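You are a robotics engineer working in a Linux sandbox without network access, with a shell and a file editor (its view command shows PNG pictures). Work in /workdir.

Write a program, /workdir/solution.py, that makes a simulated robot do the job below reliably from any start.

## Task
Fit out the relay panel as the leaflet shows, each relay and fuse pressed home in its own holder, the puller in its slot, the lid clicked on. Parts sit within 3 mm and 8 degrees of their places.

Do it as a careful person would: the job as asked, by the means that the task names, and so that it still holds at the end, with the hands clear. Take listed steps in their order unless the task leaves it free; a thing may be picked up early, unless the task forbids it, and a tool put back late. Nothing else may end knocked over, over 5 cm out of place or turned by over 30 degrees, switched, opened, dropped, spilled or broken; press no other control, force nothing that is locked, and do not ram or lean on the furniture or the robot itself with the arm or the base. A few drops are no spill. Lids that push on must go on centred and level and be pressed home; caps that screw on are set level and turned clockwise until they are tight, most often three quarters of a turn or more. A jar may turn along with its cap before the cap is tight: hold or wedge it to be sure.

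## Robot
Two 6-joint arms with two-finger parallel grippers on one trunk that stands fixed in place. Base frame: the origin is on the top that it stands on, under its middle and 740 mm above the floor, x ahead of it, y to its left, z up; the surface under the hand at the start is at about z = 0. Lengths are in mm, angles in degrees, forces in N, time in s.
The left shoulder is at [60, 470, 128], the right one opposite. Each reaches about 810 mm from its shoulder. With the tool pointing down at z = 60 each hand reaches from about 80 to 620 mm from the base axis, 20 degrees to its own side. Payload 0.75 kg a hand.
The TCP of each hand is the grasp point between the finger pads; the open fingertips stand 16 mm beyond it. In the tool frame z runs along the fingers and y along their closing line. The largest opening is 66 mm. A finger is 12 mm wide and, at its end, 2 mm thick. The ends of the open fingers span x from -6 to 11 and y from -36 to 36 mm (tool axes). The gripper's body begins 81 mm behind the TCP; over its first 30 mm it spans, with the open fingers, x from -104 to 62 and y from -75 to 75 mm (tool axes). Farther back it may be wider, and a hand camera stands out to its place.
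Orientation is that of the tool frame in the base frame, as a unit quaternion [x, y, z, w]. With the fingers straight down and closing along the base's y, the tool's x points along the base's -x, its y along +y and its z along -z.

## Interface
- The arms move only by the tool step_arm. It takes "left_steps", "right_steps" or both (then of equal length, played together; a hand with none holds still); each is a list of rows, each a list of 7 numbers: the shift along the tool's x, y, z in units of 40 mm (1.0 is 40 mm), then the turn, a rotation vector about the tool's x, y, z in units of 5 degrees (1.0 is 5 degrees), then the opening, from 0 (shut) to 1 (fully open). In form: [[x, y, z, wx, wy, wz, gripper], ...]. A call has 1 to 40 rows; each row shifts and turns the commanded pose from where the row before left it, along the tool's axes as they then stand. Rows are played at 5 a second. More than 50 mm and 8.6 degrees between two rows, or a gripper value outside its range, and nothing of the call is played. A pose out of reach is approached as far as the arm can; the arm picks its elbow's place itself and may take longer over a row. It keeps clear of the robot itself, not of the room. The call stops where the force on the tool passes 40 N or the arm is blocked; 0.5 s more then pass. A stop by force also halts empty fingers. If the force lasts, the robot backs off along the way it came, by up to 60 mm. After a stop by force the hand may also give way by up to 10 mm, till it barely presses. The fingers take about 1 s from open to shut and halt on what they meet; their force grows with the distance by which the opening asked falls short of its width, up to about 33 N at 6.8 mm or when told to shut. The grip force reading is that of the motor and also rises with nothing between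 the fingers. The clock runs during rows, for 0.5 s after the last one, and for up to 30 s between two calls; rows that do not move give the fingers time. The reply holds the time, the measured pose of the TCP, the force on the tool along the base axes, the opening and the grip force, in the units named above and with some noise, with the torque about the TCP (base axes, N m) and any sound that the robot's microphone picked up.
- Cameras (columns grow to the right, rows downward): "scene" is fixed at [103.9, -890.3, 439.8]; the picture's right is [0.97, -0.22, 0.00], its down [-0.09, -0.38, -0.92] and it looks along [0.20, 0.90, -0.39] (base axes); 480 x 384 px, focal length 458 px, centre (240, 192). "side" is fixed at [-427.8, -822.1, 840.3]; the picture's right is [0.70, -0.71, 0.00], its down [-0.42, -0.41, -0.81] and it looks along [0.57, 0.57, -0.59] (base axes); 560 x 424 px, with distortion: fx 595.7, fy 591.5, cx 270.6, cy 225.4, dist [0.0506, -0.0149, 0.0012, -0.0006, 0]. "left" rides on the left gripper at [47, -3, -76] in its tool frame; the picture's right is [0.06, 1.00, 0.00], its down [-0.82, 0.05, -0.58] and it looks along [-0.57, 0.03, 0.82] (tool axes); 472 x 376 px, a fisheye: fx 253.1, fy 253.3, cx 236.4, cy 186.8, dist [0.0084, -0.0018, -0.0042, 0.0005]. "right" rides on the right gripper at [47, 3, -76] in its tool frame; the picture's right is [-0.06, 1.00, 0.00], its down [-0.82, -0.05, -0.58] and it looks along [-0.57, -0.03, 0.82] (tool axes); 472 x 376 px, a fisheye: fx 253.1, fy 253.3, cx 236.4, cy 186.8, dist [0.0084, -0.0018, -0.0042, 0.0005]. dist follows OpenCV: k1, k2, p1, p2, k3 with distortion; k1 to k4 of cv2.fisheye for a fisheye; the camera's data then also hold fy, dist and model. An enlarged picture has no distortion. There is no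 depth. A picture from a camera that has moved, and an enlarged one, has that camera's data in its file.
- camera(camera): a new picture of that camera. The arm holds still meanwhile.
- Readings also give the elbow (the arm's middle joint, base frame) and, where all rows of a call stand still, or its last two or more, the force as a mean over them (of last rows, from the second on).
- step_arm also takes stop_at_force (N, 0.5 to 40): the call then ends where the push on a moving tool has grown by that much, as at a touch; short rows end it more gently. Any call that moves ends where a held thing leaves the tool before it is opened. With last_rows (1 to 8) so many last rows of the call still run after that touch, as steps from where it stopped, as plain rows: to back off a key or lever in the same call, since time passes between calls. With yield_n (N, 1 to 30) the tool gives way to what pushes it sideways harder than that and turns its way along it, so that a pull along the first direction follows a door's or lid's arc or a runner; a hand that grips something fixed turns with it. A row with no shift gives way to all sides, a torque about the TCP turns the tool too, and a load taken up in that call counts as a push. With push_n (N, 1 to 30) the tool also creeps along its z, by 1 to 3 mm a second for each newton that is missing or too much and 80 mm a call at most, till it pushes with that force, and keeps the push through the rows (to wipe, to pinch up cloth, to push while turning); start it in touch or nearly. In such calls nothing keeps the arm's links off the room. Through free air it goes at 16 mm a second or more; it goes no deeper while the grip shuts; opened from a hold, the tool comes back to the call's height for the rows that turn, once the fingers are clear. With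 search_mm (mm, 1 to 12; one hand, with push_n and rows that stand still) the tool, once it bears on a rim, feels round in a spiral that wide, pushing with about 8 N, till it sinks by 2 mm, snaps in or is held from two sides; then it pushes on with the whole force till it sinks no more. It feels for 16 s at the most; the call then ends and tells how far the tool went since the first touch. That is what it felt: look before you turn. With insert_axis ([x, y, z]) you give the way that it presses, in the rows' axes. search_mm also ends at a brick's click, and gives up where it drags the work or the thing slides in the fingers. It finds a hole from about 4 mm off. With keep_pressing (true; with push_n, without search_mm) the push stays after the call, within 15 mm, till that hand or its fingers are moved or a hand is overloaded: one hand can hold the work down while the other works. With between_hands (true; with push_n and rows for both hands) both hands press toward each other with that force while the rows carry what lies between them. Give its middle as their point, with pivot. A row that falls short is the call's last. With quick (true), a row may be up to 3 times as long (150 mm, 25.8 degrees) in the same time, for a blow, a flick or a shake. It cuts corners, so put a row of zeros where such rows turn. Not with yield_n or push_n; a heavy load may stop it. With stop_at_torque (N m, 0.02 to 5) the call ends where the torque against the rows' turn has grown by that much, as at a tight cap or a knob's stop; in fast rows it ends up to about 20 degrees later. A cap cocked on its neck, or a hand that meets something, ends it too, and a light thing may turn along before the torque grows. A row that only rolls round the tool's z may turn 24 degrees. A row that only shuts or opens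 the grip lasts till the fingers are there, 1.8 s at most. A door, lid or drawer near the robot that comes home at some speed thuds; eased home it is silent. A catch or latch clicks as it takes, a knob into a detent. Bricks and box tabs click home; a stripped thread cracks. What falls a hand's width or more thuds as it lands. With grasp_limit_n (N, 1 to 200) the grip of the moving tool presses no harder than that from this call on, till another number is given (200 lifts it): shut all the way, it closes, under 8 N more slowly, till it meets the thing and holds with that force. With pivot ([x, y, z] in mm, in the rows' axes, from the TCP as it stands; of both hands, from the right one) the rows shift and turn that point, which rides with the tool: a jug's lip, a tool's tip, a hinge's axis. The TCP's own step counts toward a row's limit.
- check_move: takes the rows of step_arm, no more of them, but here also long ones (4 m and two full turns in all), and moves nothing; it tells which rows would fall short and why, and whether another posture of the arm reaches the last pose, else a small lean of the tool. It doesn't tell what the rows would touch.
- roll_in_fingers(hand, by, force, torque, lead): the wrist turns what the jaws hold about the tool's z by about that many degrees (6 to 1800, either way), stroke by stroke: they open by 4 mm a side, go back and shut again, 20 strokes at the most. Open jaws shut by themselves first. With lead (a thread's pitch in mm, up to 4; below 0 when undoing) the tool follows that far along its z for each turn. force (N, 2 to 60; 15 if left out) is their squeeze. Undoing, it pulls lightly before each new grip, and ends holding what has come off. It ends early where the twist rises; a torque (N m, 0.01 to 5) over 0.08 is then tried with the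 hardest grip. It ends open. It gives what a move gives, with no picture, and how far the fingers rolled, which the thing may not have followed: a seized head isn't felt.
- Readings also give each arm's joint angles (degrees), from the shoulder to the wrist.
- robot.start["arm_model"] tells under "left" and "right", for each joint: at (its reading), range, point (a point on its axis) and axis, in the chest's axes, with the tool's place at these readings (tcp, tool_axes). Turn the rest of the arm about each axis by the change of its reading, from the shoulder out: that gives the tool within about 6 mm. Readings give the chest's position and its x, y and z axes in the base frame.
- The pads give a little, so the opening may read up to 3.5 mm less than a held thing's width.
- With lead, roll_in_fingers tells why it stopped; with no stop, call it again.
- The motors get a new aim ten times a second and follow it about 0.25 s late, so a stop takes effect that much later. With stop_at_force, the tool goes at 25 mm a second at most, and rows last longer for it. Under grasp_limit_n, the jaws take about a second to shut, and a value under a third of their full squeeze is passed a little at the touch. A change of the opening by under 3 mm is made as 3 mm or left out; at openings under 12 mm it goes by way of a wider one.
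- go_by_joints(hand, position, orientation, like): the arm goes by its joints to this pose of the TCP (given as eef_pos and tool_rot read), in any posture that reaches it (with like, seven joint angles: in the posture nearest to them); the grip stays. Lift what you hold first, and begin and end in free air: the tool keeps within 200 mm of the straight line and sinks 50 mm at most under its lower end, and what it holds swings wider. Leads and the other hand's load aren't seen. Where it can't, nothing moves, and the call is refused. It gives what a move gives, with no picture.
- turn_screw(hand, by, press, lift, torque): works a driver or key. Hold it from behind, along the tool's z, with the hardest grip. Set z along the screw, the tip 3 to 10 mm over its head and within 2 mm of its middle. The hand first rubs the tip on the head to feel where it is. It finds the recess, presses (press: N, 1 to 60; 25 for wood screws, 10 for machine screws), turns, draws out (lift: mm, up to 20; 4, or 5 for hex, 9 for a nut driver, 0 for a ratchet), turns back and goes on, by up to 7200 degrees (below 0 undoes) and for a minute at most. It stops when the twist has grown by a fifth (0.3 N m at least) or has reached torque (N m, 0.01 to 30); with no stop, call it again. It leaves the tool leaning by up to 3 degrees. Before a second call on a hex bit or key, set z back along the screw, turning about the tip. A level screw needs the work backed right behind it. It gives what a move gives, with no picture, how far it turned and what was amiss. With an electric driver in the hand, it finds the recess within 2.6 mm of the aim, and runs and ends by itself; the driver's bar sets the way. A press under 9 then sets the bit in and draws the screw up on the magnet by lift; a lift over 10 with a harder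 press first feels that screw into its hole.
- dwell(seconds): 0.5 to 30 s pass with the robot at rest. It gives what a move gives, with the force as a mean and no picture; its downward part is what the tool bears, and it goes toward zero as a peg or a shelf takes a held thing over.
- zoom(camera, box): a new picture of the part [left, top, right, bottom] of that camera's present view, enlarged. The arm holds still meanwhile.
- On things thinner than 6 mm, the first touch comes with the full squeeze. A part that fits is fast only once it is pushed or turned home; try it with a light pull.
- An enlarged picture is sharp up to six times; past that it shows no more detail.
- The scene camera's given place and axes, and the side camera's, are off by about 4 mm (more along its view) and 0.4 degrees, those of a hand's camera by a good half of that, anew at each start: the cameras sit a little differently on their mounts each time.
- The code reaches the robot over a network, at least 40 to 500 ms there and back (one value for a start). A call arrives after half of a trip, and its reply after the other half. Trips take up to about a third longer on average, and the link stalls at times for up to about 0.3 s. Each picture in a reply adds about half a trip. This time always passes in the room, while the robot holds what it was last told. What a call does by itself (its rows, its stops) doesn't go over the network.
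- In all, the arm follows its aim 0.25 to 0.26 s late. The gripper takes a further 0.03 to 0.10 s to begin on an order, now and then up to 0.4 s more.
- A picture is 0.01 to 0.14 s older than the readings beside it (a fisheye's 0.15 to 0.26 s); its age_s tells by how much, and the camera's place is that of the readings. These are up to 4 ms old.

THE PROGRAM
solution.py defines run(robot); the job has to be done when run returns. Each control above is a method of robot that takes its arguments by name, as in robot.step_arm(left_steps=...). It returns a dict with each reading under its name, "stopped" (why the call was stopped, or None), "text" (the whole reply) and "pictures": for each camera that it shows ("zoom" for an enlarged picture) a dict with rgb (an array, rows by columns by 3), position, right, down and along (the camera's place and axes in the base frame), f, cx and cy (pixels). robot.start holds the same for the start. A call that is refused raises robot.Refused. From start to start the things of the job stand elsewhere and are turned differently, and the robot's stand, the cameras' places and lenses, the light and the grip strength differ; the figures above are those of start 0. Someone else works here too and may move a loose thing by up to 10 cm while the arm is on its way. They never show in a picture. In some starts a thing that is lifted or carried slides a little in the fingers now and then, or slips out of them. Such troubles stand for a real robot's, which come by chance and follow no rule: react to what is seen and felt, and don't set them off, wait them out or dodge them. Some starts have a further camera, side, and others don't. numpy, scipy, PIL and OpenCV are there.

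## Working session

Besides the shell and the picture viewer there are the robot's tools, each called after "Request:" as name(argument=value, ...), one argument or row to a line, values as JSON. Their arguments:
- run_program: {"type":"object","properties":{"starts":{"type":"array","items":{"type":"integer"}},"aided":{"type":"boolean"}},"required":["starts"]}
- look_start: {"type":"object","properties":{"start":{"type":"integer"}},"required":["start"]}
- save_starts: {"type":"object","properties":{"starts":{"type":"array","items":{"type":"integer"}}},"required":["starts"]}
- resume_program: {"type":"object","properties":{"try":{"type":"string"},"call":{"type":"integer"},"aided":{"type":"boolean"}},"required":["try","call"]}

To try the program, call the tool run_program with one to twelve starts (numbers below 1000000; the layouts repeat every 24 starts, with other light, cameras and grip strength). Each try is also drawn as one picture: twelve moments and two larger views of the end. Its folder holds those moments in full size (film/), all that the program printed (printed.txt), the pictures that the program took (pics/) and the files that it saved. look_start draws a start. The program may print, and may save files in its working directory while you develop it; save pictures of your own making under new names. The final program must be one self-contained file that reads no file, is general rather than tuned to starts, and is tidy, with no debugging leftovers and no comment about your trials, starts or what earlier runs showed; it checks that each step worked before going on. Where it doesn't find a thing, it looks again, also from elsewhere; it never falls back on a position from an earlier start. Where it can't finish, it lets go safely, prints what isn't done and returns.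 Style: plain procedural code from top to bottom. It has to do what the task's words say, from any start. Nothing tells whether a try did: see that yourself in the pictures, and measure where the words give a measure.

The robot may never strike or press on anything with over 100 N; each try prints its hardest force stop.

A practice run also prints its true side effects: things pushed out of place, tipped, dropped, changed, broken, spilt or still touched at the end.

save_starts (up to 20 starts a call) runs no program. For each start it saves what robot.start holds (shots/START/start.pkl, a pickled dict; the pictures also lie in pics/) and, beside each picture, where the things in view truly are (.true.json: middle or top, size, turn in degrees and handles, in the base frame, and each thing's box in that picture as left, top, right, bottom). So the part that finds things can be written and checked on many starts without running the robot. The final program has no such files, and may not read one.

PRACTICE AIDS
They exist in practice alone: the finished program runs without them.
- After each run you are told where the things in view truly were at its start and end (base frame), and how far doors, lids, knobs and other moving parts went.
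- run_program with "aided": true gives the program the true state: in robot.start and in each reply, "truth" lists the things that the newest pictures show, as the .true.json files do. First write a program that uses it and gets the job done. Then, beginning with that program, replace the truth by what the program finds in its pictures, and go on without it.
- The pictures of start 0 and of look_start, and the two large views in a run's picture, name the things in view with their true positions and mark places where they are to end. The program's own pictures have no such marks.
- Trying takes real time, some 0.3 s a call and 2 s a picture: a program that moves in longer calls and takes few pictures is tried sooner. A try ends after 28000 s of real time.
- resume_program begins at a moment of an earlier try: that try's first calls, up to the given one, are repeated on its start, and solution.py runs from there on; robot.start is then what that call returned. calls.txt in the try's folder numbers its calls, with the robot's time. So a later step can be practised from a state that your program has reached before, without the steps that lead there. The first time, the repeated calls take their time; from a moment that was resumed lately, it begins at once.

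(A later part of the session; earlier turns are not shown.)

```bash
cd /workdir/dev; cat src/50_survey* src/55_fit*
```

```text
# ---------------------------------------------------------------- the map of the table
# Every wide picture is laid on the table's plane in units of the table's own colour. Their median
# shows each thing's footprint, free of glare, shadows and what stands in the way.

MAP_LOW, MAP_SHAPE, CELL = np.array([-60.0, -600.0]), (400, 600), 2.0
GRID = lattice(*[MAP_LOW[k] + CELL * np.arange(MAP_SHAPE[k]) for k in (0, 1)], [0]).reshape(*MAP_SHAPE, 3)
MAP = {}


def under(boxes, points=GRID, grow=0.0):
    """The height of the boxes over points of the table; zero where there is none."""
    height = np.zeros(np.shape(points)[:-1])
    for frame, half in boxes:
        covered = np.all(np.abs(apply(inv(frame), points))[..., :2] < half[:2] + grow, -1)
        height = np.maximum(height, covered * (frame[2, 3] + half[2]))
    return height


def floor_at(points):
    return under(ROOM["plate"] + ROOM["panel"] + ROOM["racks"], points)


def finger_mask(picture, opening, grow=3):
    """The pixels that the hand's own fingers cover."""
    to_camera = inv(camera_of(picture)) @ tool_at(picture["hand"], picture["q"])
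    mask = np.zeros(picture["rgb"].shape[:2], np.uint8)
    levels = np.unique(FINGER[:, 2])
    for side in (1, -1):
        for low, high in zip(levels, levels[1:]):
            slab = FINGER[(FINGER[:, 2] >= low) & (FINGER[:, 2] <= high)]
            seen = apply(to_camera, (slab + [0, opening / 2, 0]) * [1, side, 1])
            if picture.get("model") == "fisheye" or seen[:, 2].min() > 5:
                cv2.fillConvexPoly(mask, cv2.convexHull(project(picture, seen).astype(np.int32)), 1)
    return cv2.dilate(mask, np.ones((2 * grow + 1, 2 * grow + 1), np.uint8)) > 0


def table_tint(pictures):
    """The colour cast of the bare table in a camera's pictures."""
    colours = np.concatenate([p["rgb"][::6, ::6].reshape(-1, 3) for p in pictures]).astype(np.float32)
    light = colours.mean(1)
    pale = (light > 0.7 * np.percentile(light, 80)) & (colours.max(1) < 245) & (np.ptp(colours, axis=1) < 0.45 * light)
    return np.median(colours[pale] / light[pale, None], 0)


def table_shade(image, usable, size, tint):
    """The bare table's colour at each pixel of an image, shadows included."""
    light = image.mean(2)
    level = np.percentile(light[usable], 80)
    bare = usable & (np.ptp(image / tint, axis=2) < 0.16 * light) & (light > 0.4 * level)
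    weight = cv2.GaussianBlur(np.float32(bare), (0, 0), size) + 1e-3
    filled = np.where(bare, light, (cv2.GaussianBlur(np.float32(light * bare), (0, 0), size) + 1e-3 * level) / weight)
    return cv2.medianBlur(np.uint8(filled), 4 * int(size / 1.5) + 1)[..., None] * tint + 1.0


def lay_out(picture, ground):
    """A wide picture on the map: its colours against the table's, and how much each cell counts."""
    C = camera_of(picture)
    seen = apply(inv(C), ground)
    pixels = project(picture, seen)
    hidden = sample(np.uint8(finger_mask(picture, picture["opening"], 6)), pixels) > 0
    distance = np.linalg.norm(seen, axis=2)
    steep = (C[2, 3] - ground[..., 2]) / distance
    usable = inside(picture, pixels, 3) & ~hidden & (seen[..., 2] > 0.45 * distance) & (steep > 0.5)
    for hand in HANDS:
        usable &= np.hypot(*(ground - shoulder(hand)).transpose(2, 0, 1)[:2]) > 70
    image = sample(picture["rgb"], pixels).astype(np.float32)
    if usable.sum() < 500:
        return np.zeros((*MAP_SHAPE, 4), np.float32), np.zeros(MAP_SHAPE, np.float32)
    colours = np.float32(image / table_shade(image, usable, 14, ARM[picture["hand"]]["tint"]))
    edges = np.abs(ndimage.gaussian_laplace(np.log(image.mean(2) + 10), 1.0))
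    edges = cv2.GaussianBlur(np.minimum(edges / 0.03, 1), (0, 0), 2)
    return np.dstack([colours, edges]), np.float32(usable * steep ** 4 * (300 / distance))


def draw_map(pictures):
    ground = GRID + (floor_at(GRID)[..., None] + 4) * UP
    colours, weights = map(np.array, zip(*[lay_out(picture, ground) for picture in pictures]))
    total = weights.sum(0)
    result = np.ones((*MAP_SHAPE, 4), np.float32)
    for k in range(4):
        order = np.argsort(colours[..., k], 0)
        middle = (np.cumsum(np.take_along_axis(weights, order, 0), 0) >= total / 2).argmax(0)
        result[..., k] = np.take_along_axis(colours[..., k], np.take_along_axis(order, middle[None], 0), 0)[0]
    result[total == 0] = (1, 1, 1, 0)
    MAP.update(colours=result[..., :3], edges=result[..., 3], wrong=[])


def match_rectangle(scores, size, turns, allowed, filled):
    """The score and the frame of the best place for a rectangle, be it filled or a mere outline."""
    reach = int(np.hypot(*size) / 2 / CELL) + 5
    points = lattice(*[CELL * np.arange(-reach, reach + 1)] * 2, [0]).reshape(2 * reach + 1, -1, 3)
    best = (-np.inf, None)
    for turn in np.radians(turns):
        out = (np.abs(points @ rz(turn))[..., :2] - np.array(size) / 2).max(-1)
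        kernel = np.exp(-(out / 2.5) ** 2) if not filled else -out * np.exp(-(out / 5) ** 2)
        found = cv2.filter2D(np.float32(scores), -1, np.float32(kernel / kernel[kernel > 0].sum()), borderType=cv2.BORDER_CONSTANT)
        _, score, _, (j, i) = cv2.minMaxLoc(found, np.uint8(allowed))
        if score > best[0]:
            best = (score, pose(rz(turn), GRID[i, j]))
    return best


def dark_lines():
    light = MAP["colours"].mean(2)
    return np.clip(cv2.morphologyEx(light, cv2.MORPH_BLACKHAT, np.ones((7, 7), np.uint8)), 0, 0.2) * (light > 0.4) / 0.2


def find_furniture():
    """Puts the leaflet and the two racks into the room; tells whether they showed."""
    ahead, aside = apply(inv(PANEL["pose"]), GRID).transpose(2, 0, 1)[:2]
    foot, frame = match_rectangle(dark_lines(), (0, 416), np.arange(-16, 16.1, 0.5), (ahead > 120) & (ahead < 300), False)
    MAP["leaflet"] = frame
    ROOM["leaflet"] = [box(frame @ pose(ry(np.radians(22)), 0), (-4, -216, -70), (170, 216, 320))]
    wood, scores, ROOM["racks"] = likeness(MAP["colours"], "wood"), [], []
    for side, size in ((-1, (92, 227)), (1, (84, 201))):
        score, frame = match_rectangle(wood, size, np.arange(-20, 20.1, 0.5), side * aside > 200, True)
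        ROOM["racks"].append(box(frame, (-size[0] / 2, -size[1] / 2, 0), (size[0] / 2, size[1] / 2, 17)))
        scores.append(score)
    return foot > 0.25 and min(scores) > 0.25


def spot_lid(lid):
    """Gives the lid the pose in which its outline shows on the map."""
    taken = under([box(MAP["leaflet"], (-5, -215, 0), (400, 215, 1))] + ROOM["racks"] + ROOM["plate"], grow=3) > 0
    room = cv2.distanceTransform(np.uint8(~taken), cv2.DIST_L2, 3) * CELL
    allowed = (room > 55) & (GRID[..., 0] > 100) & (np.abs(GRID[..., 1]) < 540)
    score, frame = match_rectangle(dark_lines() * ~taken, (230, 134), np.arange(0, 180, 1.5), allowed, False)
    if score > 0.25:
        set_pose(lid, shifted(frame, UP * blade_block("lid")[2]))


def spot_puller(puller):
    """Expects the puller upright in the near inner corner of the left rack."""
    frame = ROOM["racks"][1][0]
    set_pose(puller, pose(frame[:3, :3] @ rz(np.pi / 2), apply(frame, [-22, -76, 0]) * [1, 1, 0] + 4 * UP))


def set_pose(part, T):
    part.update(pose=T, place=None if T is None else middle_of(part["kind"], T))


def open_ground():
    """Where loose parts can show on the map."""
    x, y, _ = GRID.transpose(2, 0, 1)
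    lid = [b for part in PARTS if part["kind"] == "lid" and part["pose"] is not None for b in part_boxes(part)]
    behind, aside, _ = apply(inv(MAP["leaflet"]), GRID).transpose(2, 0, 1)
    free = (under(ROOM["glands"], grow=1) + under(ROOM["seated"], grow=5) + under(lid, grow=12) == 0)
    free &= (behind < -5) | (np.abs(aside) > 220 + 0.3 * behind)
    free &= (np.abs(y) < 560) & (x > -35) & (x < 690) & (np.hypot(np.maximum(x, 0), y) > 58)
    return free & (np.hypot(np.maximum(x - 60, 0), np.abs(y) - 470) > 112)


def map_likeness(colour):
    """How much each cell of the map looks like a part of that colour, and not like what it lies on."""
    colours = MAP["colours"]
    on_panel, on_plate, on_rack = [under(ROOM[name], grow=by) > 0 for name, by in (("panel", 7), ("plate", 3), ("racks", 3))]
    (hue, saturation), light = hue_of(colours), colours.max(-1)
    if colour not in HUES:
        solid = ramp(cv2.morphologyEx(MAP["edges"], cv2.MORPH_CLOSE, np.ones((9, 9), np.uint8)), 0.25, 0.55)
        tone = {"black": ramp(light, 0.7, 0.35) * ~on_panel,
                "white": (0.25 * ramp(light, 0.88, 1.05) + 0.75 * ramp(light, 1.02, 1.1)) * (under(ROOM["bolts"], grow=2) == 0),
                "grey": ramp(light - 0.2 * on_plate, 0.3, 0.5) * (0.3 + 0.7 * ramp(light, 1.0, 0.9))}[colour]
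        return solid * tone * np.maximum(ramp(saturation, 0.6, 0.4), ramp(light, 0.25, 0.17))
    alike = likeness(colours, colour) * ~(on_rack & (np.abs(hue - 26) < 12))
    if colour == "blue":
        excess = colours[..., 2] - colours[..., 0]
        return alike * np.where(on_plate, ramp(excess / np.percentile(excess[on_plate & ~on_panel], 70), 1.3, 1.9), 1)
    return alike * {"brown": ramp(light, 1.0, 0.8), "orange": ramp(light, 0.6, 0.85)}.get(colour, 1)


def spot_parts():
    """Gives each part that has no place yet the spot of the map that looks most like it."""
    free, r = open_ground(), np.hypot(*np.mgrid[-16:17, -16:17]) * CELL
    for part in sorted(PARTS, key=lambda p: (p["place"] is None, p["colour"] not in HUES, -KINDS[p["kind"]]["blob"])):
        radius = KINDS[part["kind"]]["blob"]
        if part["kind"] == "lid":
            continue
        if part["place"] is None:
            disc, ring = r <= radius, np.abs(r - 1.5 * radius - 10) < 3
            kernel = np.float32(disc / disc.sum() - ring / ring.sum())
            scores = cv2.filter2D(np.float32(map_likeness(part["colour"]) * free), -1, kernel)
            for place in [place for name, place in MAP["wrong"] if name == part["name"]]:
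                scores[np.linalg.norm((GRID - place)[..., :2], axis=2) < 20] = -1
            i, j = np.unravel_index(cv2.GaussianBlur(scores, (0, 0), 1.5).argmax(), MAP_SHAPE)
            if scores[i, j] < 0.12:
                continue
            part["place"] = GRID[i, j] + UP * (floor_at(GRID[i, j]) + KINDS[part["kind"]]["body"][1] / 2)
        free &= np.linalg.norm((GRID - part["place"])[..., :2], axis=2) > radius + 12

# ---------------------------------------------------------------- fitting a part's edges to pictures

OUTLINES = {}
PULLER_BLOCKS = [((0, 0, 10), (12, 8, 20)), ((4.7, 0, 28), (2.6, 8, 16)), ((-4.7, 0, 28), (2.6, 8, 16))]
MERIT = np.array([1, 0.25, 0.5, 0.25])


def outline(kind):
    """The part's edges in short pieces: middle, direction, length, the two faces that meet there."""
    if kind not in OUTLINES:
        size = KINDS[kind]
        axes, pieces = np.eye(3), []
        for middle, extent in PULLER_BLOCKS if kind == "puller" else [(UP * size["body"][2] / 2, size["body"])]:
            half = np.array(extent) / 2 - size["round"]
            for k in range(3):
                count = int(np.clip(half[k] / 3, 1, 4))
                length = max(2 * half[k] - 1, 1.2) / count
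                for a, b in ((1, 1), (1, -1), (-1, 1), (-1, -1)):
                    first, second = a * axes[k - 1], b * axes[k - 2]
                    for along in (np.arange(count) - (count - 1) / 2) * length:
                        place = middle + (first + second) * half + along * axes[k]
                        if kind != "puller" or not (abs(place[2] - 20) < 1 and abs(place[0]) > 3):
                            pieces.append((place, axes[k], length, first, second, False))
        width, x, y, length = size["blades"]
        for root in np.unique(lattice([-x, x], [-y, y], [0]), axis=0) if width else []:
            pieces.append((root - length * UP, axes[0], width - 2.5, -UP, -UP, True))
            for side in (axes[0], -axes[0]):
                for depth in (0.27, 0.65):
                    pieces.append((root + side * width / 2 - depth * length * UP, UP, 0.38 * length, side, side, True))
        OUTLINES[kind] = [np.array(column) for column in zip(*pieces)]
    return OUTLINES[kind]


def hue_of(colours):
    """Hue (degrees) and saturation in linear light, where glare and shade leave the hue alone."""
    light = np.maximum(colours, 1e-3) ** 2.2
    a, b = light[..., 0] - (light[..., 1] + light[..., 2]) / 2, (light[..., 1] - light[..., 2]) * 0.866
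    return np.degrees(np.arctan2(b, a)), np.hypot(a, b) / light.max(-1)


def ramp(values, zero, one):
    return np.clip((values - zero) / (one - zero), 0, 1)


def likeness(colours, colour):
    """How much colours, given against the table's, look like the named one."""
    hue, saturation = hue_of(colours)
    light = colours.max(-1)
    if colour == "black":
        return ramp(light, 0.6, 0.35) * np.maximum(ramp(saturation, 0.6, 0.4), ramp(light, 0.2, 0.12))
    if colour == "grey":
        return ramp(light, 0.97, 0.85) * ramp(light, 0.2, 0.3) * ramp(saturation, 0.4, 0.25)
    if colour == "white":
        return ramp(colours.min(-1), 1.0, 1.08) * ramp(saturation, 0.4, 0.25)
    middle, spread = HUES[colour]
    return ramp(np.abs((hue - middle + 180) % 360 - 180), 1.3 * spread, 0.8 * spread) * ramp(saturation, 0.15, 0.4)


def prepared(picture, colour, on_table=True):
    """A picture made ready for edge fitting: log colours, likeness to the part's colour, and where it is free."""
    rgb = picture["rgb"].astype(np.float32)
    free = ~finger_mask(picture, picture["opening"], 4)
    tint = ARM[picture["hand"]]["tint"]
    if on_table:
        small = cv2.resize(rgb, None, fx=0.25, fy=0.25, interpolation=cv2.INTER_AREA)
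        usable = cv2.resize(np.uint8(free), small.shape[1::-1], interpolation=cv2.INTER_NEAREST) > 0
        shade = cv2.resize(np.float32(table_shade(small, usable, 24, tint)), rgb.shape[1::-1])
    else:
        shade = 150 * tint
    colours = np.float32(cv2.GaussianBlur(rgb, (0, 0), 1.5) / shade)
    alike = likeness(colours, colour) * (on_table or colour in HUES)
    return dict(picture=picture, camera=camera_of(picture), free=np.float32(free), colours=colours,
                image=np.float32(np.dstack([np.log(cv2.GaussianBlur(rgb, (0, 0), 0.7) + 20), alike])))


def seen_edges(kind, eye):
    """The pieces of edge that show from a point in the part's frame, with their outward direction."""
    middle, along, length, first, second, blade = outline(kind)
    ray = eye - middle
    ray /= np.linalg.norm(ray, axis=1)[:, None]
    out = np.cross(along, ray)
    across = np.linalg.norm(out, axis=1)
    out *= (np.sign(np.sum(out * (first + second), 1) + 1e-9) / (across + 1e-9))[:, None]
    facing = np.stack([np.sum(first * ray, 1), np.sum(second * ray, 1)])
    rim = (facing.max(0) > 0) & (facing.min(0) <= 0) & ~blade
    crease = (facing.min(0) > 0.12) & ~blade
    radius = KINDS[kind]["round"]
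    middle = middle + radius * (rim[:, None] * out + crease[:, None] * (first + second) * 0.707)
    half = np.array(KINDS[kind]["body"]) / 2 + 0.3
    enter = (np.array([-half, half])[:, None] + UP * (half[2] - 0.3) - middle) / (ray + 1e-9)
    covered = (enter.min(0).max(1) < enter.max(0).min(1)) & (enter.max(0).min(1) > 0)
    shown = (rim | crease | (blade & ~covered)) & (across > 0.3)
    return middle[shown], along[shown], length[shown] * across[shown], out[shown], rim[shown], blade[shown]


def behind_fingers(points, eye, opening):
    """Which points, given in a tool's frame, that tool's fingers hide from the eye."""
    lengths = np.linalg.norm(eye - points, axis=1, keepdims=True)
    rays = (eye - points) / lengths
    steps = np.clip(np.sum((-20 * UP - points) * rays, 1, keepdims=True) + np.arange(-60, 60, 1.5), 0, lengths - 15)
    x, y, z = (points[:, None] + rays[:, None] * steps[..., None]).transpose(2, 0, 1)
    back, out = 16 - z, np.abs(y) - opening / 2
    return ((back > -1) & (x > -2.8 - 0.38 * back) & (x < 9.2 + 0.21 * back)
            & (out > 0.05 * back - 0.2) & (out < 3 + 0.35 * back)).any(1)


def search_edges(view, kind, T, reach):
    """Looks across each piece of edge for the step in the picture; gives how far off it is and how clear."""
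    to_camera = inv(view["camera"]) @ T
    middle, along, length, out, rim, blade = seen_edges(kind, inv(to_camera)[:3, 3])
    centre, beside, onward = project(view["picture"], apply(to_camera, [middle, middle + 0.5 * out, middle + 0.5 * along]))
    step = max(reach / 10, 0.1)
    offsets = np.arange(-14, 15) * step
    spots = centre[:, None] + 2 * (onward - centre)[:, None] * (length[:, None] * np.linspace(-0.4, 0.4, 6))[..., None]
    pixels = spots[:, :, None] + 2 * (beside - centre)[:, None, None] * offsets[:, None]
    profile = sample(view["image"], pixels.reshape(-1, 29, 2)).reshape(-1, 6, 29, 4).mean(1)
    free = (sample(view["free"], spots) * inside(view["picture"], spots, 3)).min(1) > 0.5
    if "holder" in view:
        to_tool = inv(view["holder"])
        free &= ~behind_fingers(apply(to_tool @ T, middle), apply(to_tool, view["camera"][:3, 3]), view["opening"])
    change = (profile[:, 5:26] + profile[:, 6:27] - profile[:, 3:24] - profile[:, 2:23])[..., :3] / 2
    strength = np.linalg.norm(change, axis=2)
    strength = np.maximum(strength - np.median(strength, axis=1, keepdims=True), 0)
    clear = strength / (strength + 0.12)
    summed = np.cumsum(np.pad(profile[..., 3], ((0, 0), (1, 0))), 1)
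    falls = (summed[:, 4:25] - summed[:, :21] - summed[:, 9:30] + summed[:, 5:26]) / 4
    merit = (clear * (1 + np.where(rim[:, None], 1.0, 0.0) * falls) + 0.05 * strength) * (1 - 0.4 * np.linspace(-1, 1, 21) ** 2)
    best = np.clip(merit.argmax(1), 1, 19)
    low, top, high = np.take_along_axis(strength, best[:, None] + [-1, 0, 1], 1).T
    offset = (best - 10 + np.clip(0.5 * (high - low) / np.maximum(2 * top - low - high, 1e-6), -0.5, 0.5)) * step
    pick = np.arange(len(best)), best
    return dict(middle=middle, out=out, offset=offset, length=length * free, clear=clear[pick], falls=falls[pick],
                rim=rim, blade=blade, alike=profile[:, :6, 3].mean(1))


def fit_part(views, kind, T, reaches, prior=None, blades=True):
    """Moves the part's pose onto the edges. prior: a pose, and its spread in the part's axes (mm, degrees)."""
    centre = shifted(np.eye(4), UP * KINDS[kind]["body"][2] / 2)
    anchor, spread = prior or (T, [8, 8, 8, 15, 15, 15])
    for reach in reaches:
        found = [search_edges(view, kind, T, reach) for view in views]
        e = {key: np.concatenate([f[key] for f in found]) for key in found[0]}
        rows = np.c_[e["out"], np.radians(np.cross(e["middle"] - centre[:3, 3], e["out"]))]
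        trust = np.where(e["rim"], 1.0, np.where(e["blade"], 0.5 * blades, 0.25)) * e["clear"] ** 2 * e["length"] / 6
        strayed = inv(anchor @ centre) @ T @ centre
        strayed, stiff = np.r_[strayed[:3, 3], turn_of(strayed)], 1 / np.array(spread, float) ** 2
        scale, move = 0.1 + 0.2 * reach, np.zeros(6)
        for _ in range(4):
            weight = trust / (scale ** 2 + (rows @ move - e["offset"]) ** 2)
            move = np.linalg.solve(rows.T * weight @ rows + np.diag(stiff), rows.T @ (weight * e["offset"]) - stiff * strayed)
        T = T @ centre @ twist(move) @ inv(centre)
    return T


def judge(views, kind, T):
    """Shares of the outline, the inner edges and the blades that lie on steps, and of the body that has its colour."""
    found = [search_edges(view, kind, T, 1.2) for view in views]
    e = {key: np.concatenate([f[key] for f in found]) for key in found[0]}
    hit = e["clear"] * np.exp(-(e["offset"] / 0.6) ** 2)

    def share(values, which):
        return float(np.sum((values * e["length"])[which]) / (np.sum(e["length"][which]) + 5))

    return np.array([share(hit, e["rim"]), share(hit, ~e["rim"] & ~e["blade"]), share(hit, e["blade"]), share(e["alike"], e["rim"])])


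def lying(kind, x, y, floor, heading, on_edge=False):
    """The pose of a part on its side: x, y of the body's middle, heading from the blades to the head."""
    w, t, body = KINDS[kind]["body"]
    R = rz(np.radians(heading)) @ np.array([[0, 0, 1], [1, 0, 0], [0, 1, 0.0]]) @ rz(np.pi / 2 * on_edge)
    return pose(R, np.array([x, y, floor + (w if on_edge else t) / 2]) - R[:, 2] * body / 2)


def same_box(kind, T):
    """All the poses that put a body of about this shape in the same place."""
    size, centre = np.array(KINDS[kind]["body"]), shifted(np.eye(4), UP * KINDS[kind]["body"][2] / 2)
    poses = []
    for R in Rotation.create_group("O").as_matrix().round():
        if np.abs(np.abs(R) @ size - size).max() < 3.5 and R[:, 0].sum() > 0:
            poses.append(T @ centre @ pose(R, 0) @ inv(centre))
    return poses


def locate(views, kind, place, floor=0.0, thorough=False):
    """The pose of a part near a place, and how well it agrees with the pictures."""
    def merit(T):
        return judge(views, kind, T) @ MERIT

    flat = [8, 8, 8, 4, 15, 4] if len(views) > 1 else [8, 1, 8, 1, 15, 1]
    starts = [(lying(kind, *place[:2], floor, heading), flat) for heading in range(0, 90 if kind == "cube" else 180, 22)]
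    if thorough:
        chance = np.random.default_rng(0)
        centre = shifted(np.eye(4), UP * KINDS[kind]["body"][2] / 2)
        for count in range(60):
            T = lying(kind, *place[:2], floor + 3, chance.uniform(0, 360), kind != "cube" and count % 6 == 0)
            if count % 6 == 1:
                T = pose(rz(chance.uniform(0, np.pi)), [*place[:2], floor])
            tilt = 25 if kind == "cube" else 14
            starts.append((T @ centre @ twist(chance.normal(0, [5, 2, 5, tilt, 0, tilt])) @ inv(centre), [8, 8, 8, 15, 15, 15]))
    bodies = []
    for T, spread in starts:
        for reach in (8, 6, 4, 3, 2):
            T = fit_part(views, kind, T, [reach], (T, spread), blades=False)
        bodies.append((judge(views, kind, T) @ [1, 0.25, 0, 0.25], len(bodies), T))
    poses, tried = [], []
    for _, _, T in sorted(bodies, reverse=True)[:5]:
        corners = apply(T, lattice(*[[-s / 2, s / 2] for s in KINDS[kind]["body"]]) + UP * KINDS[kind]["body"][2] / 2)
        if all(np.linalg.norm(corners[:, None] - other, axis=2).min(1).max() > 3 for other in tried):
            tried.append(corners)
            poses += [fit_part(views, kind, turned, (2.5, 1.5, 1, 1)) for turned in same_box(kind, T)]
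    merits = [merit(T) for T in poses]
    best = int(np.argmax(merits))
    rivals = [m for m, T in zip(merits, poses) if np.abs(T[:3, 0] @ poses[best][:3, 0]) < 0.8 or T[:3, 2] @ poses[best][:3, 2] < 0.8]
    return poses[best], merits[best], merits[best] - max(rivals)


def recentred(views, kind, place):
    """The middle of the patch of the part's colour that lies nearest to a place."""
    patch = lattice(*[np.arange(-30, 31.0)] * 2, [0]).reshape(61, 61, 3) + place
    alike = np.prod([sample(v["image"][..., 3], project(v["picture"], apply(inv(v["camera"]), patch))) + 0.05 for v in views], 0)
    alike = np.maximum(alike ** (1 / len(views)) - 0.2, 0)
    for _ in range(6):
        weight = alike * (np.linalg.norm(patch - place, axis=2) < KINDS[kind]["blob"] + 7)
        place = (np.tensordot(weight, patch, 2) + 20 * place) / (weight.sum() + 20)
    return place


def body_colour(views, kind, T):
    """The colour of the part's best lit face, against the table's, in the view with the least glare."""
    size, colours = np.array(KINDS[kind]["body"]), []
    axis = int(np.abs(T[2, :3]).argmax())
    face = lattice(*[[np.sign(T[2, k]) * 0.5] if k == axis else np.linspace(-0.35, 0.35, 7) for k in range(3)])
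    for view in views:
        pixels = project(view["picture"], apply(inv(view["camera"]) @ T, (face + UP / 2) * size))
        colours.append(np.median(sample(view["colours"], pixels[None])[0], 0))
    return min(colours, key=np.min)
```

```bash
cd /workdir/dev; cat src/60_look* src/65_plan*
```

```text
# ---------------------------------------------------------------- looking

# yaw, tilt, distance and sideways aim of the views from which an arm learns its errors
PANEL_VIEWS = ((90, 20, 260, 30), (90, 50, 260, 30), (90, 35, 180, -30), (135, 30, 210, 30), (180, 10, 200, 40),
               (20, 35, 190, 50), (-10, 10, 230, 50), (-90, -15, 230, 50), (-110, -30, 280, 30))
TABLE_VIEWS = ((120, 110), (130, 300), (300, 480), (330, 270), (470, 130), (540, 380))


def view_table(hand, spots):
    pictures = []
    for x, y in spots:
        if go_to_view(hand, np.array([x, y * SIDE[hand], 0.0]), 320) is not None:
            pictures.append(photo(hand))
    return pictures


def get_bearings():
    """Finds the panel, learns each arm's errors from it and maps the table; tells whether all that worked."""
    PANEL["pose"] = pose(np.eye(3), [295, 0, PANEL_HEIGHT])
    furnish()
    ROOM.update(racks=[], seated=[], unseen=[box(np.eye(4), (-100, -700, 0), (800, 700, 62))],
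                leaflet=[box(pose(ry(np.radians(20)), [450, 0, 0]), (0, -430, -50), (250, 190, 310))])
    pictures = []
    for hand in HANDS:
        own, side = [], SIDE[hand]
        for yaw, tilt, distance, aside in PANEL_VIEWS:
            T = viewing(apply(PANEL["pose"], [0, aside * side, 0]), tool_turn(side * yaw, tilt), distance, (-0.57, 0, 0.82))
            if not travel(hand, T, rest=2, margin=15):
                continue
            own.append(photo(hand))
            first = not PANEL["sights"]
            seen = sight_panel(own[-1], 150, range(-18, 19, 3)) if first else sight_panel(own[-1], 40)
            if seen is not None:
                if first:
                    x, y, _, _, _, turn = twist_of(camera_of(own[-1]) @ inv(seen))
                    PANEL["pose"] = twist([x, y, PANEL_HEIGHT, 0, 0, turn])
                calibrate()
        if sum(sight["hand"] == hand for sight in PANEL["sights"]) < 3:
            return False
        wide = view_table(hand, TABLE_VIEWS)
        for picture in wide:
            sight_panel(picture, 20, least=15)
        calibrate()
        ARM[hand]["tint"] = table_tint(own + wide)
        pictures += own + wide
    say("sights", len(PANEL["sights"]), calibrate().std(), PANEL["pose"][:3, 3])  # dev
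    furnish()
    draw_map(pictures)
    if not find_furniture():
        return False
    del ROOM["unseen"]
    spot_all()
    return True


def spot_all():
    for part in PARTS:
        set_pose(part, part["pose"])
        if part["kind"] == "lid":
            spot_lid(part)
        elif part["kind"] == "puller" and part["pose"] is None and not part.get("disturbed"):
            spot_puller(part)
    spot_parts()
    keep("map", map=np.uint8(np.clip(MAP["colours"] * 190, 0, 255)), st=state())  # dev


def survey():
    """Maps the table anew."""
    say("SURVEY")  # dev
    pictures = [picture for hand in HANDS for picture in view_table(hand, ((300, 40), (190, 20)) + TABLE_VIEWS)]
    if pictures:
        draw_map(pictures)
        spot_all()


def colour_seen(views, kind, T):
    """Of the colours that such parts have, the one that this part shows."""
    colour = body_colour(views, kind, T)
    hue, saturation = hue_of(colour)
    names = sorted({colour_of(name) for name, its_kind, *_ in HOLDERS if its_kind == kind})
    if kind == "cube" and (saturation < 0.4 or colour.max() < 0.3):
        return "black" if colour.max() < 0.38 else "grey"
    if kind == "puller" or (kind == "mini" and saturation < 0.22):
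        return "white"
    telling = {"red": -4, "orange": 12}
    return min((name for name in names if name in HUES), key=lambda name: abs((hue - telling.get(name, HUES[name][0]) + 180) % 360 - 180))


def is_level(T):
    return np.abs(T[2, :3]).max() > 0.9998


def levelled(views, part, T):
    """The pose made level, unless the part leans on something."""
    kind, middle = part["kind"], middle_of(part["kind"], T)
    if abs(T[2, 2]) > 0.8:
        return T
    on_edge = abs(T[2, 0]) > 0.7
    level = lying(kind, *middle[:2], floor_at(middle), np.degrees(np.arctan2(T[1, 2], T[0, 2])), on_edge)
    level = fit_part(views, kind, level, (2, 1.5, 1), (level, [0.3, 3, 3, 5, 0.1, 0.1] if on_edge else [3, 0.3, 3, 0.1, 5, 0.1]))
    propped = distances(apply(level, part_points(kind)), obstacles(part)).min() < 3
    return T if propped and (judge(views, kind, T) - judge(views, kind, level)) @ MERIT > 0.06 else level


def refit_upright(pictures, part):
    """The pose of the lid or the puller where it is thought to stand; None if it doesn't."""
    kind, views = part["kind"], [prepared(picture, part["colour"]) for picture in pictures]
    poses = []
    for shift in lattice([-5, 0, 5], [-5, 0, 5], [0]):
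        start = shifted(part["pose"], shift)
        poses.append(fit_part(views, kind, start, (5, 4, 3, 2, 1.5, 1, 0.7), (start, [8, 8, 0.5, 0.1, 0.1, 5])))
    merits = [judge(views, kind, T) @ MERIT for T in poses]
    say("upright", kind, max(merits), twist_of(inv(part["pose"]) @ poses[int(np.argmax(merits))]))  # dev
    return poses[int(np.argmax(merits))] if max(merits) > (0.5 if kind == "lid" else 0.36) else None


def recognise(pictures, part, thorough):
    """The kind, colour and pose of what lies at a part's place; None if nothing fits."""
    if part["kind"] in ("lid", "puller") and part["pose"] is not None and part["pose"][2, 2] > 0.9:
        T = refit_upright(pictures, part)
        return None if T is None else (part["kind"], part["colour"], T)
    colour, floor = part["colour"], float(floor_at(part["place"]))
    for _ in range(2):
        views, fits = [prepared(picture, colour) for picture in pictures], []
        for kind in sorted({part["kind"], "cube", "micro", "maxi", "mini"}, key=lambda k: (k != part["kind"], k)):
            place = recentred(views, kind, np.r_[part["place"][:2], floor + KINDS[kind]["body"][1] / 2])
            fits.append((*locate(views, kind, place, floor, thorough and kind == part["kind"]), kind))
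            if fits[0][1] > 1.0:
                break
        T, merit, lead, kind = max(fits, key=lambda fit: fit[1] + 0.25 * (fit[3] == "puller"))
        supposed, colour = colour, colour_seen(views, kind, T)
        if colour == supposed:
            break
    say("see", kind, colour, merit, lead, middle_of(kind, T))  # dev
    if merit + 0.25 * (kind == "puller") < (0.85 if thorough else 0.98) or lead < (0.02 if thorough else 0.07):
        return None
    return kind, colour, levelled(views, dict(part, kind=kind) if kind != part["kind"] else part, T)


def look_at(part):
    """Looks closely at a part's place and notes what lies there; tells whether it is that part."""
    place, pictures, rays, found = part["place"], [], [], None
    for count in range(3):
        slant = 35 if part["kind"] in ("lid", "puller") else 25 * min(count, 1)
        for hand in sorted(HANDS, key=lambda h: -SIDE[h] * place[1]):
            ray = go_to_view(hand, place, 205, rays, slant)
            if ray is not None:
                rays.append(ray)
                pictures.append(photo(hand, place, 110 if part["kind"] == "lid" else 90))
                break
        if count and pictures:
            found = recognise(pictures, part, count == 2)
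            if found:
                break
    keep("look", pics=pictures, found=found, part=dict(part))  # dev
    twins = [other for other in PARTS if found and (other["kind"], other["colour"]) == found[:2]]
    set_pose(part, None)
    if twins:
        middle = middle_of(found[0], found[2])
        for other in PARTS:
            if other["place"] is not None and np.linalg.norm((other["place"] - middle)[:2]) < 12:
                set_pose(other, None)
        set_pose(min(twins, key=lambda other: (other is not part, other["pose"] is not None)), found[2])
    if part["pose"] is None:
        MAP["wrong"].append((part["name"], place))
        part["disturbed"] = True
    spot_parts()
    return part["pose"] is not None


def find(name):
    """A loose part of that name with its pose freshly measured; None if there is none to be seen."""
    for turn in range(3):
        if turn:
            survey()
        for _ in range(3):
            spotted = [part for part in PARTS if part["name"] == name and part["place"] is not None]
            if not spotted:
                break
            part = min(spotted, key=lambda p: (p.get("failures", 0), p["pose"] is None))
            was_seen = part["pose"] is not None
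            if look_at(part):
                return part
            if was_seen:
                break
    return None


# ---------------------------------------------------------------- choosing grips and places
# A part lies on its side, so it is taken with the tool leaning far over its head. Then it hangs
# blades down from a tool that leans the other way. If it doesn't lie right for that, it is moved first.

FINGERTIP = lattice([-1.8, 8.2], [0], [16])
CHANCE = np.random.default_rng(0)


def joint_cost(hand, T, rise):
    """Little if the joints are far from their ends at a pose and above it; infinite if they can't get there."""
    q = joints_for(hand, T)
    if not within_limits(q):
        return np.inf
    q = np.array([q, joints_for(hand, shifted(T, UP * rise))])
    spare = np.degrees(np.minimum(q - JOINT_LOW, JOINT_HIGH - q)).min(0)
    return float(np.exp(-spare / 7).sum()) if np.all(spare > 0) else np.inf


def room_cost(hand, T, opening, boxes):
    """Little if the hand has room at a pose, where its tips may touch what lies under them; infinite if not."""
    points, raised = hand_points(opening), shifted(T, 2 * UP)
    margins, q = 0.06 * (16 - points[:, 2]), joints_for(hand, raised)
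    if not within_limits(q) or clearance(hand, q, boxes, points, margins) < 1.2:
        return np.inf
    return 1.5 * np.exp(-(distances(apply(raised, points), boxes) - margins).min() / 5)


def allowed(hand, T, opening=33):
    """Whether the robot lets the hand come so near its own foot."""
    if from_foot(hand, apply(T, hand_points(opening))) > 155:
        return True
    start, above = ARM[hand]["q"], joints_for(hand, shifted(T, 100 * UP))
    poses = [ARM[hand]["command"]] + [forward(hand, start + (above - start) * share) for share in np.linspace(0.2, 1, 5)]
    poses.append(forward(hand, joints_for(hand, shifted(T, -4 * UP))))
    rows = [row_between(A, B, 0.5) for A, B in zip(poses, poses[1:])]
    return "robot's body" not in LINK["robot"].check_move(**{hand + "_steps": rows})["text"]


def grip_pose(kind, P, R, point):
    """The tool pose whose pads hold a point of a part, raised if the fingertips would be lower than the part."""
    T = pose(R, apply(P, point) - R @ PAD)
    lowest = apply(P, part_points(kind))[:, 2].min()
    return shifted(T, UP * max(0, lowest - 0.3 - apply(T, FINGERTIP)[:, 2].min()))


def grip_width(kind, in_hand):
    w, t, body = KINDS[kind]["body"]
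    return (w, t, body + blade_block(kind)[2])[int(np.abs(in_hand[1, :3]).argmax())]


def best_opening(hand, T, width, boxes):
    """The cost of taking or leaving a part at a pose, and how far to open for it."""
    if distances(apply(shifted(T, 2 * UP), hand_points(width - 3)[:2 * len(FINGER)]), boxes).min() < 1:
        return np.inf, width
    roomy = room_cost(hand, T, width + 10, boxes)
    return (roomy, width + 10) if roomy < np.inf else (room_cost(hand, T, width + 5.5, boxes) + 1, width + 5.5)


def setting_cost(hand, kind, goal, in_hand, boxes):
    T = shifted(goal, UP * max(KINDS[kind]["short"], 0)) @ inv(in_hand)
    cost = joint_cost(hand, T, 45)
    return cost + room_cost(hand, T, grip_width(kind, in_hand) + 6, boxes) if cost < np.inf else cost


def direct_plans(kind, P, index, boxes):
    """The ways to take a part and set it home in one go, cheapest first: cost, hand, tool pose, opening, goal."""
    plans, upright = [], P[2, 2] > 0.9
    tilts = {0: 0, 15: 0.1, -15: 0.2, 27: 0.3, -27: 0.5, 38: 0.5, -38: 0.8} if upright else {38: 0, 44: 0.3, 33: 0.7, -48: 2, 27: 0.2, 25: 0.3, 23.5: 0.4}
    for axis in KINDS[kind]["axes"]:
        for yaw in ((90, 270), (0, 180))[axis]:
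            for tilt, dislike in tilts.items():
                R = P[:3, :3] @ tool_turn(yaw, tilt)
                if R[2, 2] > (-0.35 if P[2, 3] > 19 else -0.5) or abs(R[2, 1]) > 0.1:
                    continue
                T = grip_pose(kind, P, R, UP * KINDS[kind]["hold"])
                for hand in HANDS:
                    reach = joint_cost(hand, T, 45)
                    for goal in [holder_pose(index, k) for k in (0, 1)] if reach < np.inf else []:
                        setting = setting_cost(hand, kind, goal, inv(T) @ P, boxes)
                        if setting < np.inf:
                            taking, opening = best_opening(hand, T, KINDS[kind]["body"][axis], boxes)
                            plans.append((dislike + reach + setting + taking, hand, T, opening, goal))
    return sorted((plan for plan in plans if plan[0] < np.inf), key=lambda plan: plan[0])


def moving_grips(kind, P, boxes):
    """The ways to take a part just to move it, cheapest first: cost, hand, tool pose, opening."""
    size, grips = KINDS[kind]["body"], []
    top = apply(P, part_points(kind))[:, 2].max()
    for axis, sign in [(axis, sign) for axis in range(3) for sign in (1, -1) if abs(P[2, axis]) < 0.62]:
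        y = sign * P[:3, axis]
        z = (y[2] * y - UP) / np.sqrt(1 - y[2] ** 2)
        middle = UP * (size[2] - blade_block(kind)[2] * (axis == 2)) / 2
        along = np.cross(y, z) @ P[:3, :3]
        for tilt in (0, 15, -15, 30, -30, 42, -42, -50, -56):
            R = np.stack([np.cross(y, z), y, z], 1) @ ry(np.radians(tilt))
            for hand in HANDS:
                for slide, lift in ((0, 0), (0, 2), (0.2, 0), (-0.2, 0), (0, 5), (0.2, 3), (-0.2, 3), (0, 9)):
                    T = shifted(grip_pose(kind, P, R, middle + slide * along * size), lift * UP)
                    reach = joint_cost(hand, T, 30)
                    if reach == np.inf:
                        break
                    taking, opening = best_opening(hand, T, grip_width(kind, inv(T) @ P), boxes)
                    if taking < np.inf and apply(T, FINGERTIP)[:, 2].min() < top - 3:
                        grips.append((reach + taking + abs(tilt) / 50 + 3 * (axis == 2) + 3 * abs(slide) + lift / 5, hand, T, opening))
                        break
    return sorted(grips, key=lambda grip: grip[0])


def put_pose(kind, S, in_hand):
    """The tool pose that lays a part down, or lets it fall a very little; None if the fingers are in the way."""
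    T = S @ inv(in_hand)
    sunk = max(0, floor_at(middle_of(kind, S)) - 0.3 - apply(T, FINGERTIP)[:, 2].min())
    return shifted(T, UP * sunk) if sunk < 3.5 and T[2, 2] < -0.5 else None


def resting_spots(part, boxes):
    """Free places on the table. A large fuse may also lie on a rack, where the tool can lean farther over it."""
    spots = lattice(np.arange(90, 480, 12), np.arange(-480, 481, 12), [0])
    spots = spots[distances(spots + 8 * UP, boxes) > KINDS[part["kind"]]["blob"] + 25]
    taken = [other["place"] for other in PARTS if other is not part and other["place"] is not None]
    for frame, half in ROOM["racks"] if part["kind"] == "maxi" else []:
        tops = apply(frame, lattice(np.arange(-18, -3, 2), np.linspace(-1, 1, 40) * (half[1] - 28), half[2:]))
        spots = np.concatenate([spots, tops[np.linalg.norm(tops[:, None] - taken, axis=2).min(1) > 60]])
    return spots


def resting_plan(part, index, grips, boxes):
    """The best of the grips (cost, hand, pose in the hand, ...) and a free place from which the part can go home."""
    kind, here, spots = part["kind"], part["place"], resting_spots(part, boxes)
    plans, makeshifts = [], []
    for x, y, floor in spots[CHANCE.integers(len(spots), size=4000)]:
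        S = lying(kind, x, y, floor, CHANCE.uniform(0, 360), kind in ("cube", "micro", "puller") and CHANCE.random() < 0.5)
        if kind == "puller" and CHANCE.random() < 0.5:
            S = pose(rz(CHANCE.uniform(0, 2 * np.pi)), [x, y, 0])
        puts = []
        for grip in grips:
            for side in (S, S @ pose(rz(np.pi), 0)):
                T = put_pose(kind, side, grip[2])
                if T is not None and np.linalg.norm(T[:2, 3] - shoulder(grip[1])[:2]) > 220:
                    turned = np.degrees(np.arccos(np.clip(side[2, :3] @ part["pose"][2, :3], -1, 1)))
                    puts.append((grip[0] + joint_cost(grip[1], T, 30) + turned / 60 + np.hypot(x - here[0], y - here[1]) / 400, grip, T, side))
        for cost, grip, T, side in sorted(puts, key=lambda put: put[0])[:2]:
            cost += room_cost(grip[1], T, grip_width(kind, grip[2]) + 10, boxes) if cost < np.inf else 0
            if cost < np.inf:
                onward = direct_plans(kind, side, index, boxes)
                if onward:
                    plans.append((cost + 2 * onward[0][0] + floor / 17, grip, T, side))
                makeshifts.append((cost + min(joint_cost(other_than(grip[1]), T, 30), 3) + abs(y) / 40, grip, T, side))
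                break
        if len(plans) >= 30:
            break
    return min(plans or makeshifts, key=lambda plan: plan[0], default=None)


def fingertip_poses(spot, hands, boxes, onward=0.0):
    """The poses that put shut fingertips on a spot and let them go on by a shift, best first: hand, pose, point of touch."""
    corners, choices = lattice([-1.8, 8.2], [-2, 2], [16]), []
    for hand in hands:
        for yaw, tilt, lean in lattice(range(0, 360, 45), [0, 10, -10, 20, -20, 30, -30, 40], [0, 15, -15]):
            R = PANEL["pose"][:3, :3] @ tool_turn(yaw, tilt, lean)
            point = corners[corners @ R[2] < (corners @ R[2]).min() + 0.1].mean(0)
            T = pose(R, spot - R @ point)
            cost = joint_cost(hand, T, 35) + abs(tilt) / 30 + abs(lean) / 12 + yaw % 90 / 60 + 0.5 * hands.index(hand)
            if cost < np.inf:
                choices.append((cost + np.abs(joints_for(hand, T) - ARM[hand]["q"]).max() / 4, hand, T, point))
    for _, hand, T, point in sorted(choices, key=lambda choice: choice[0]):
        if all(room_cost(hand, shifted(T, onward * share), 0, boxes) < np.inf for share in (0, 0.5, 1)) and allowed(hand, T, 0):
            yield hand, T, point
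```

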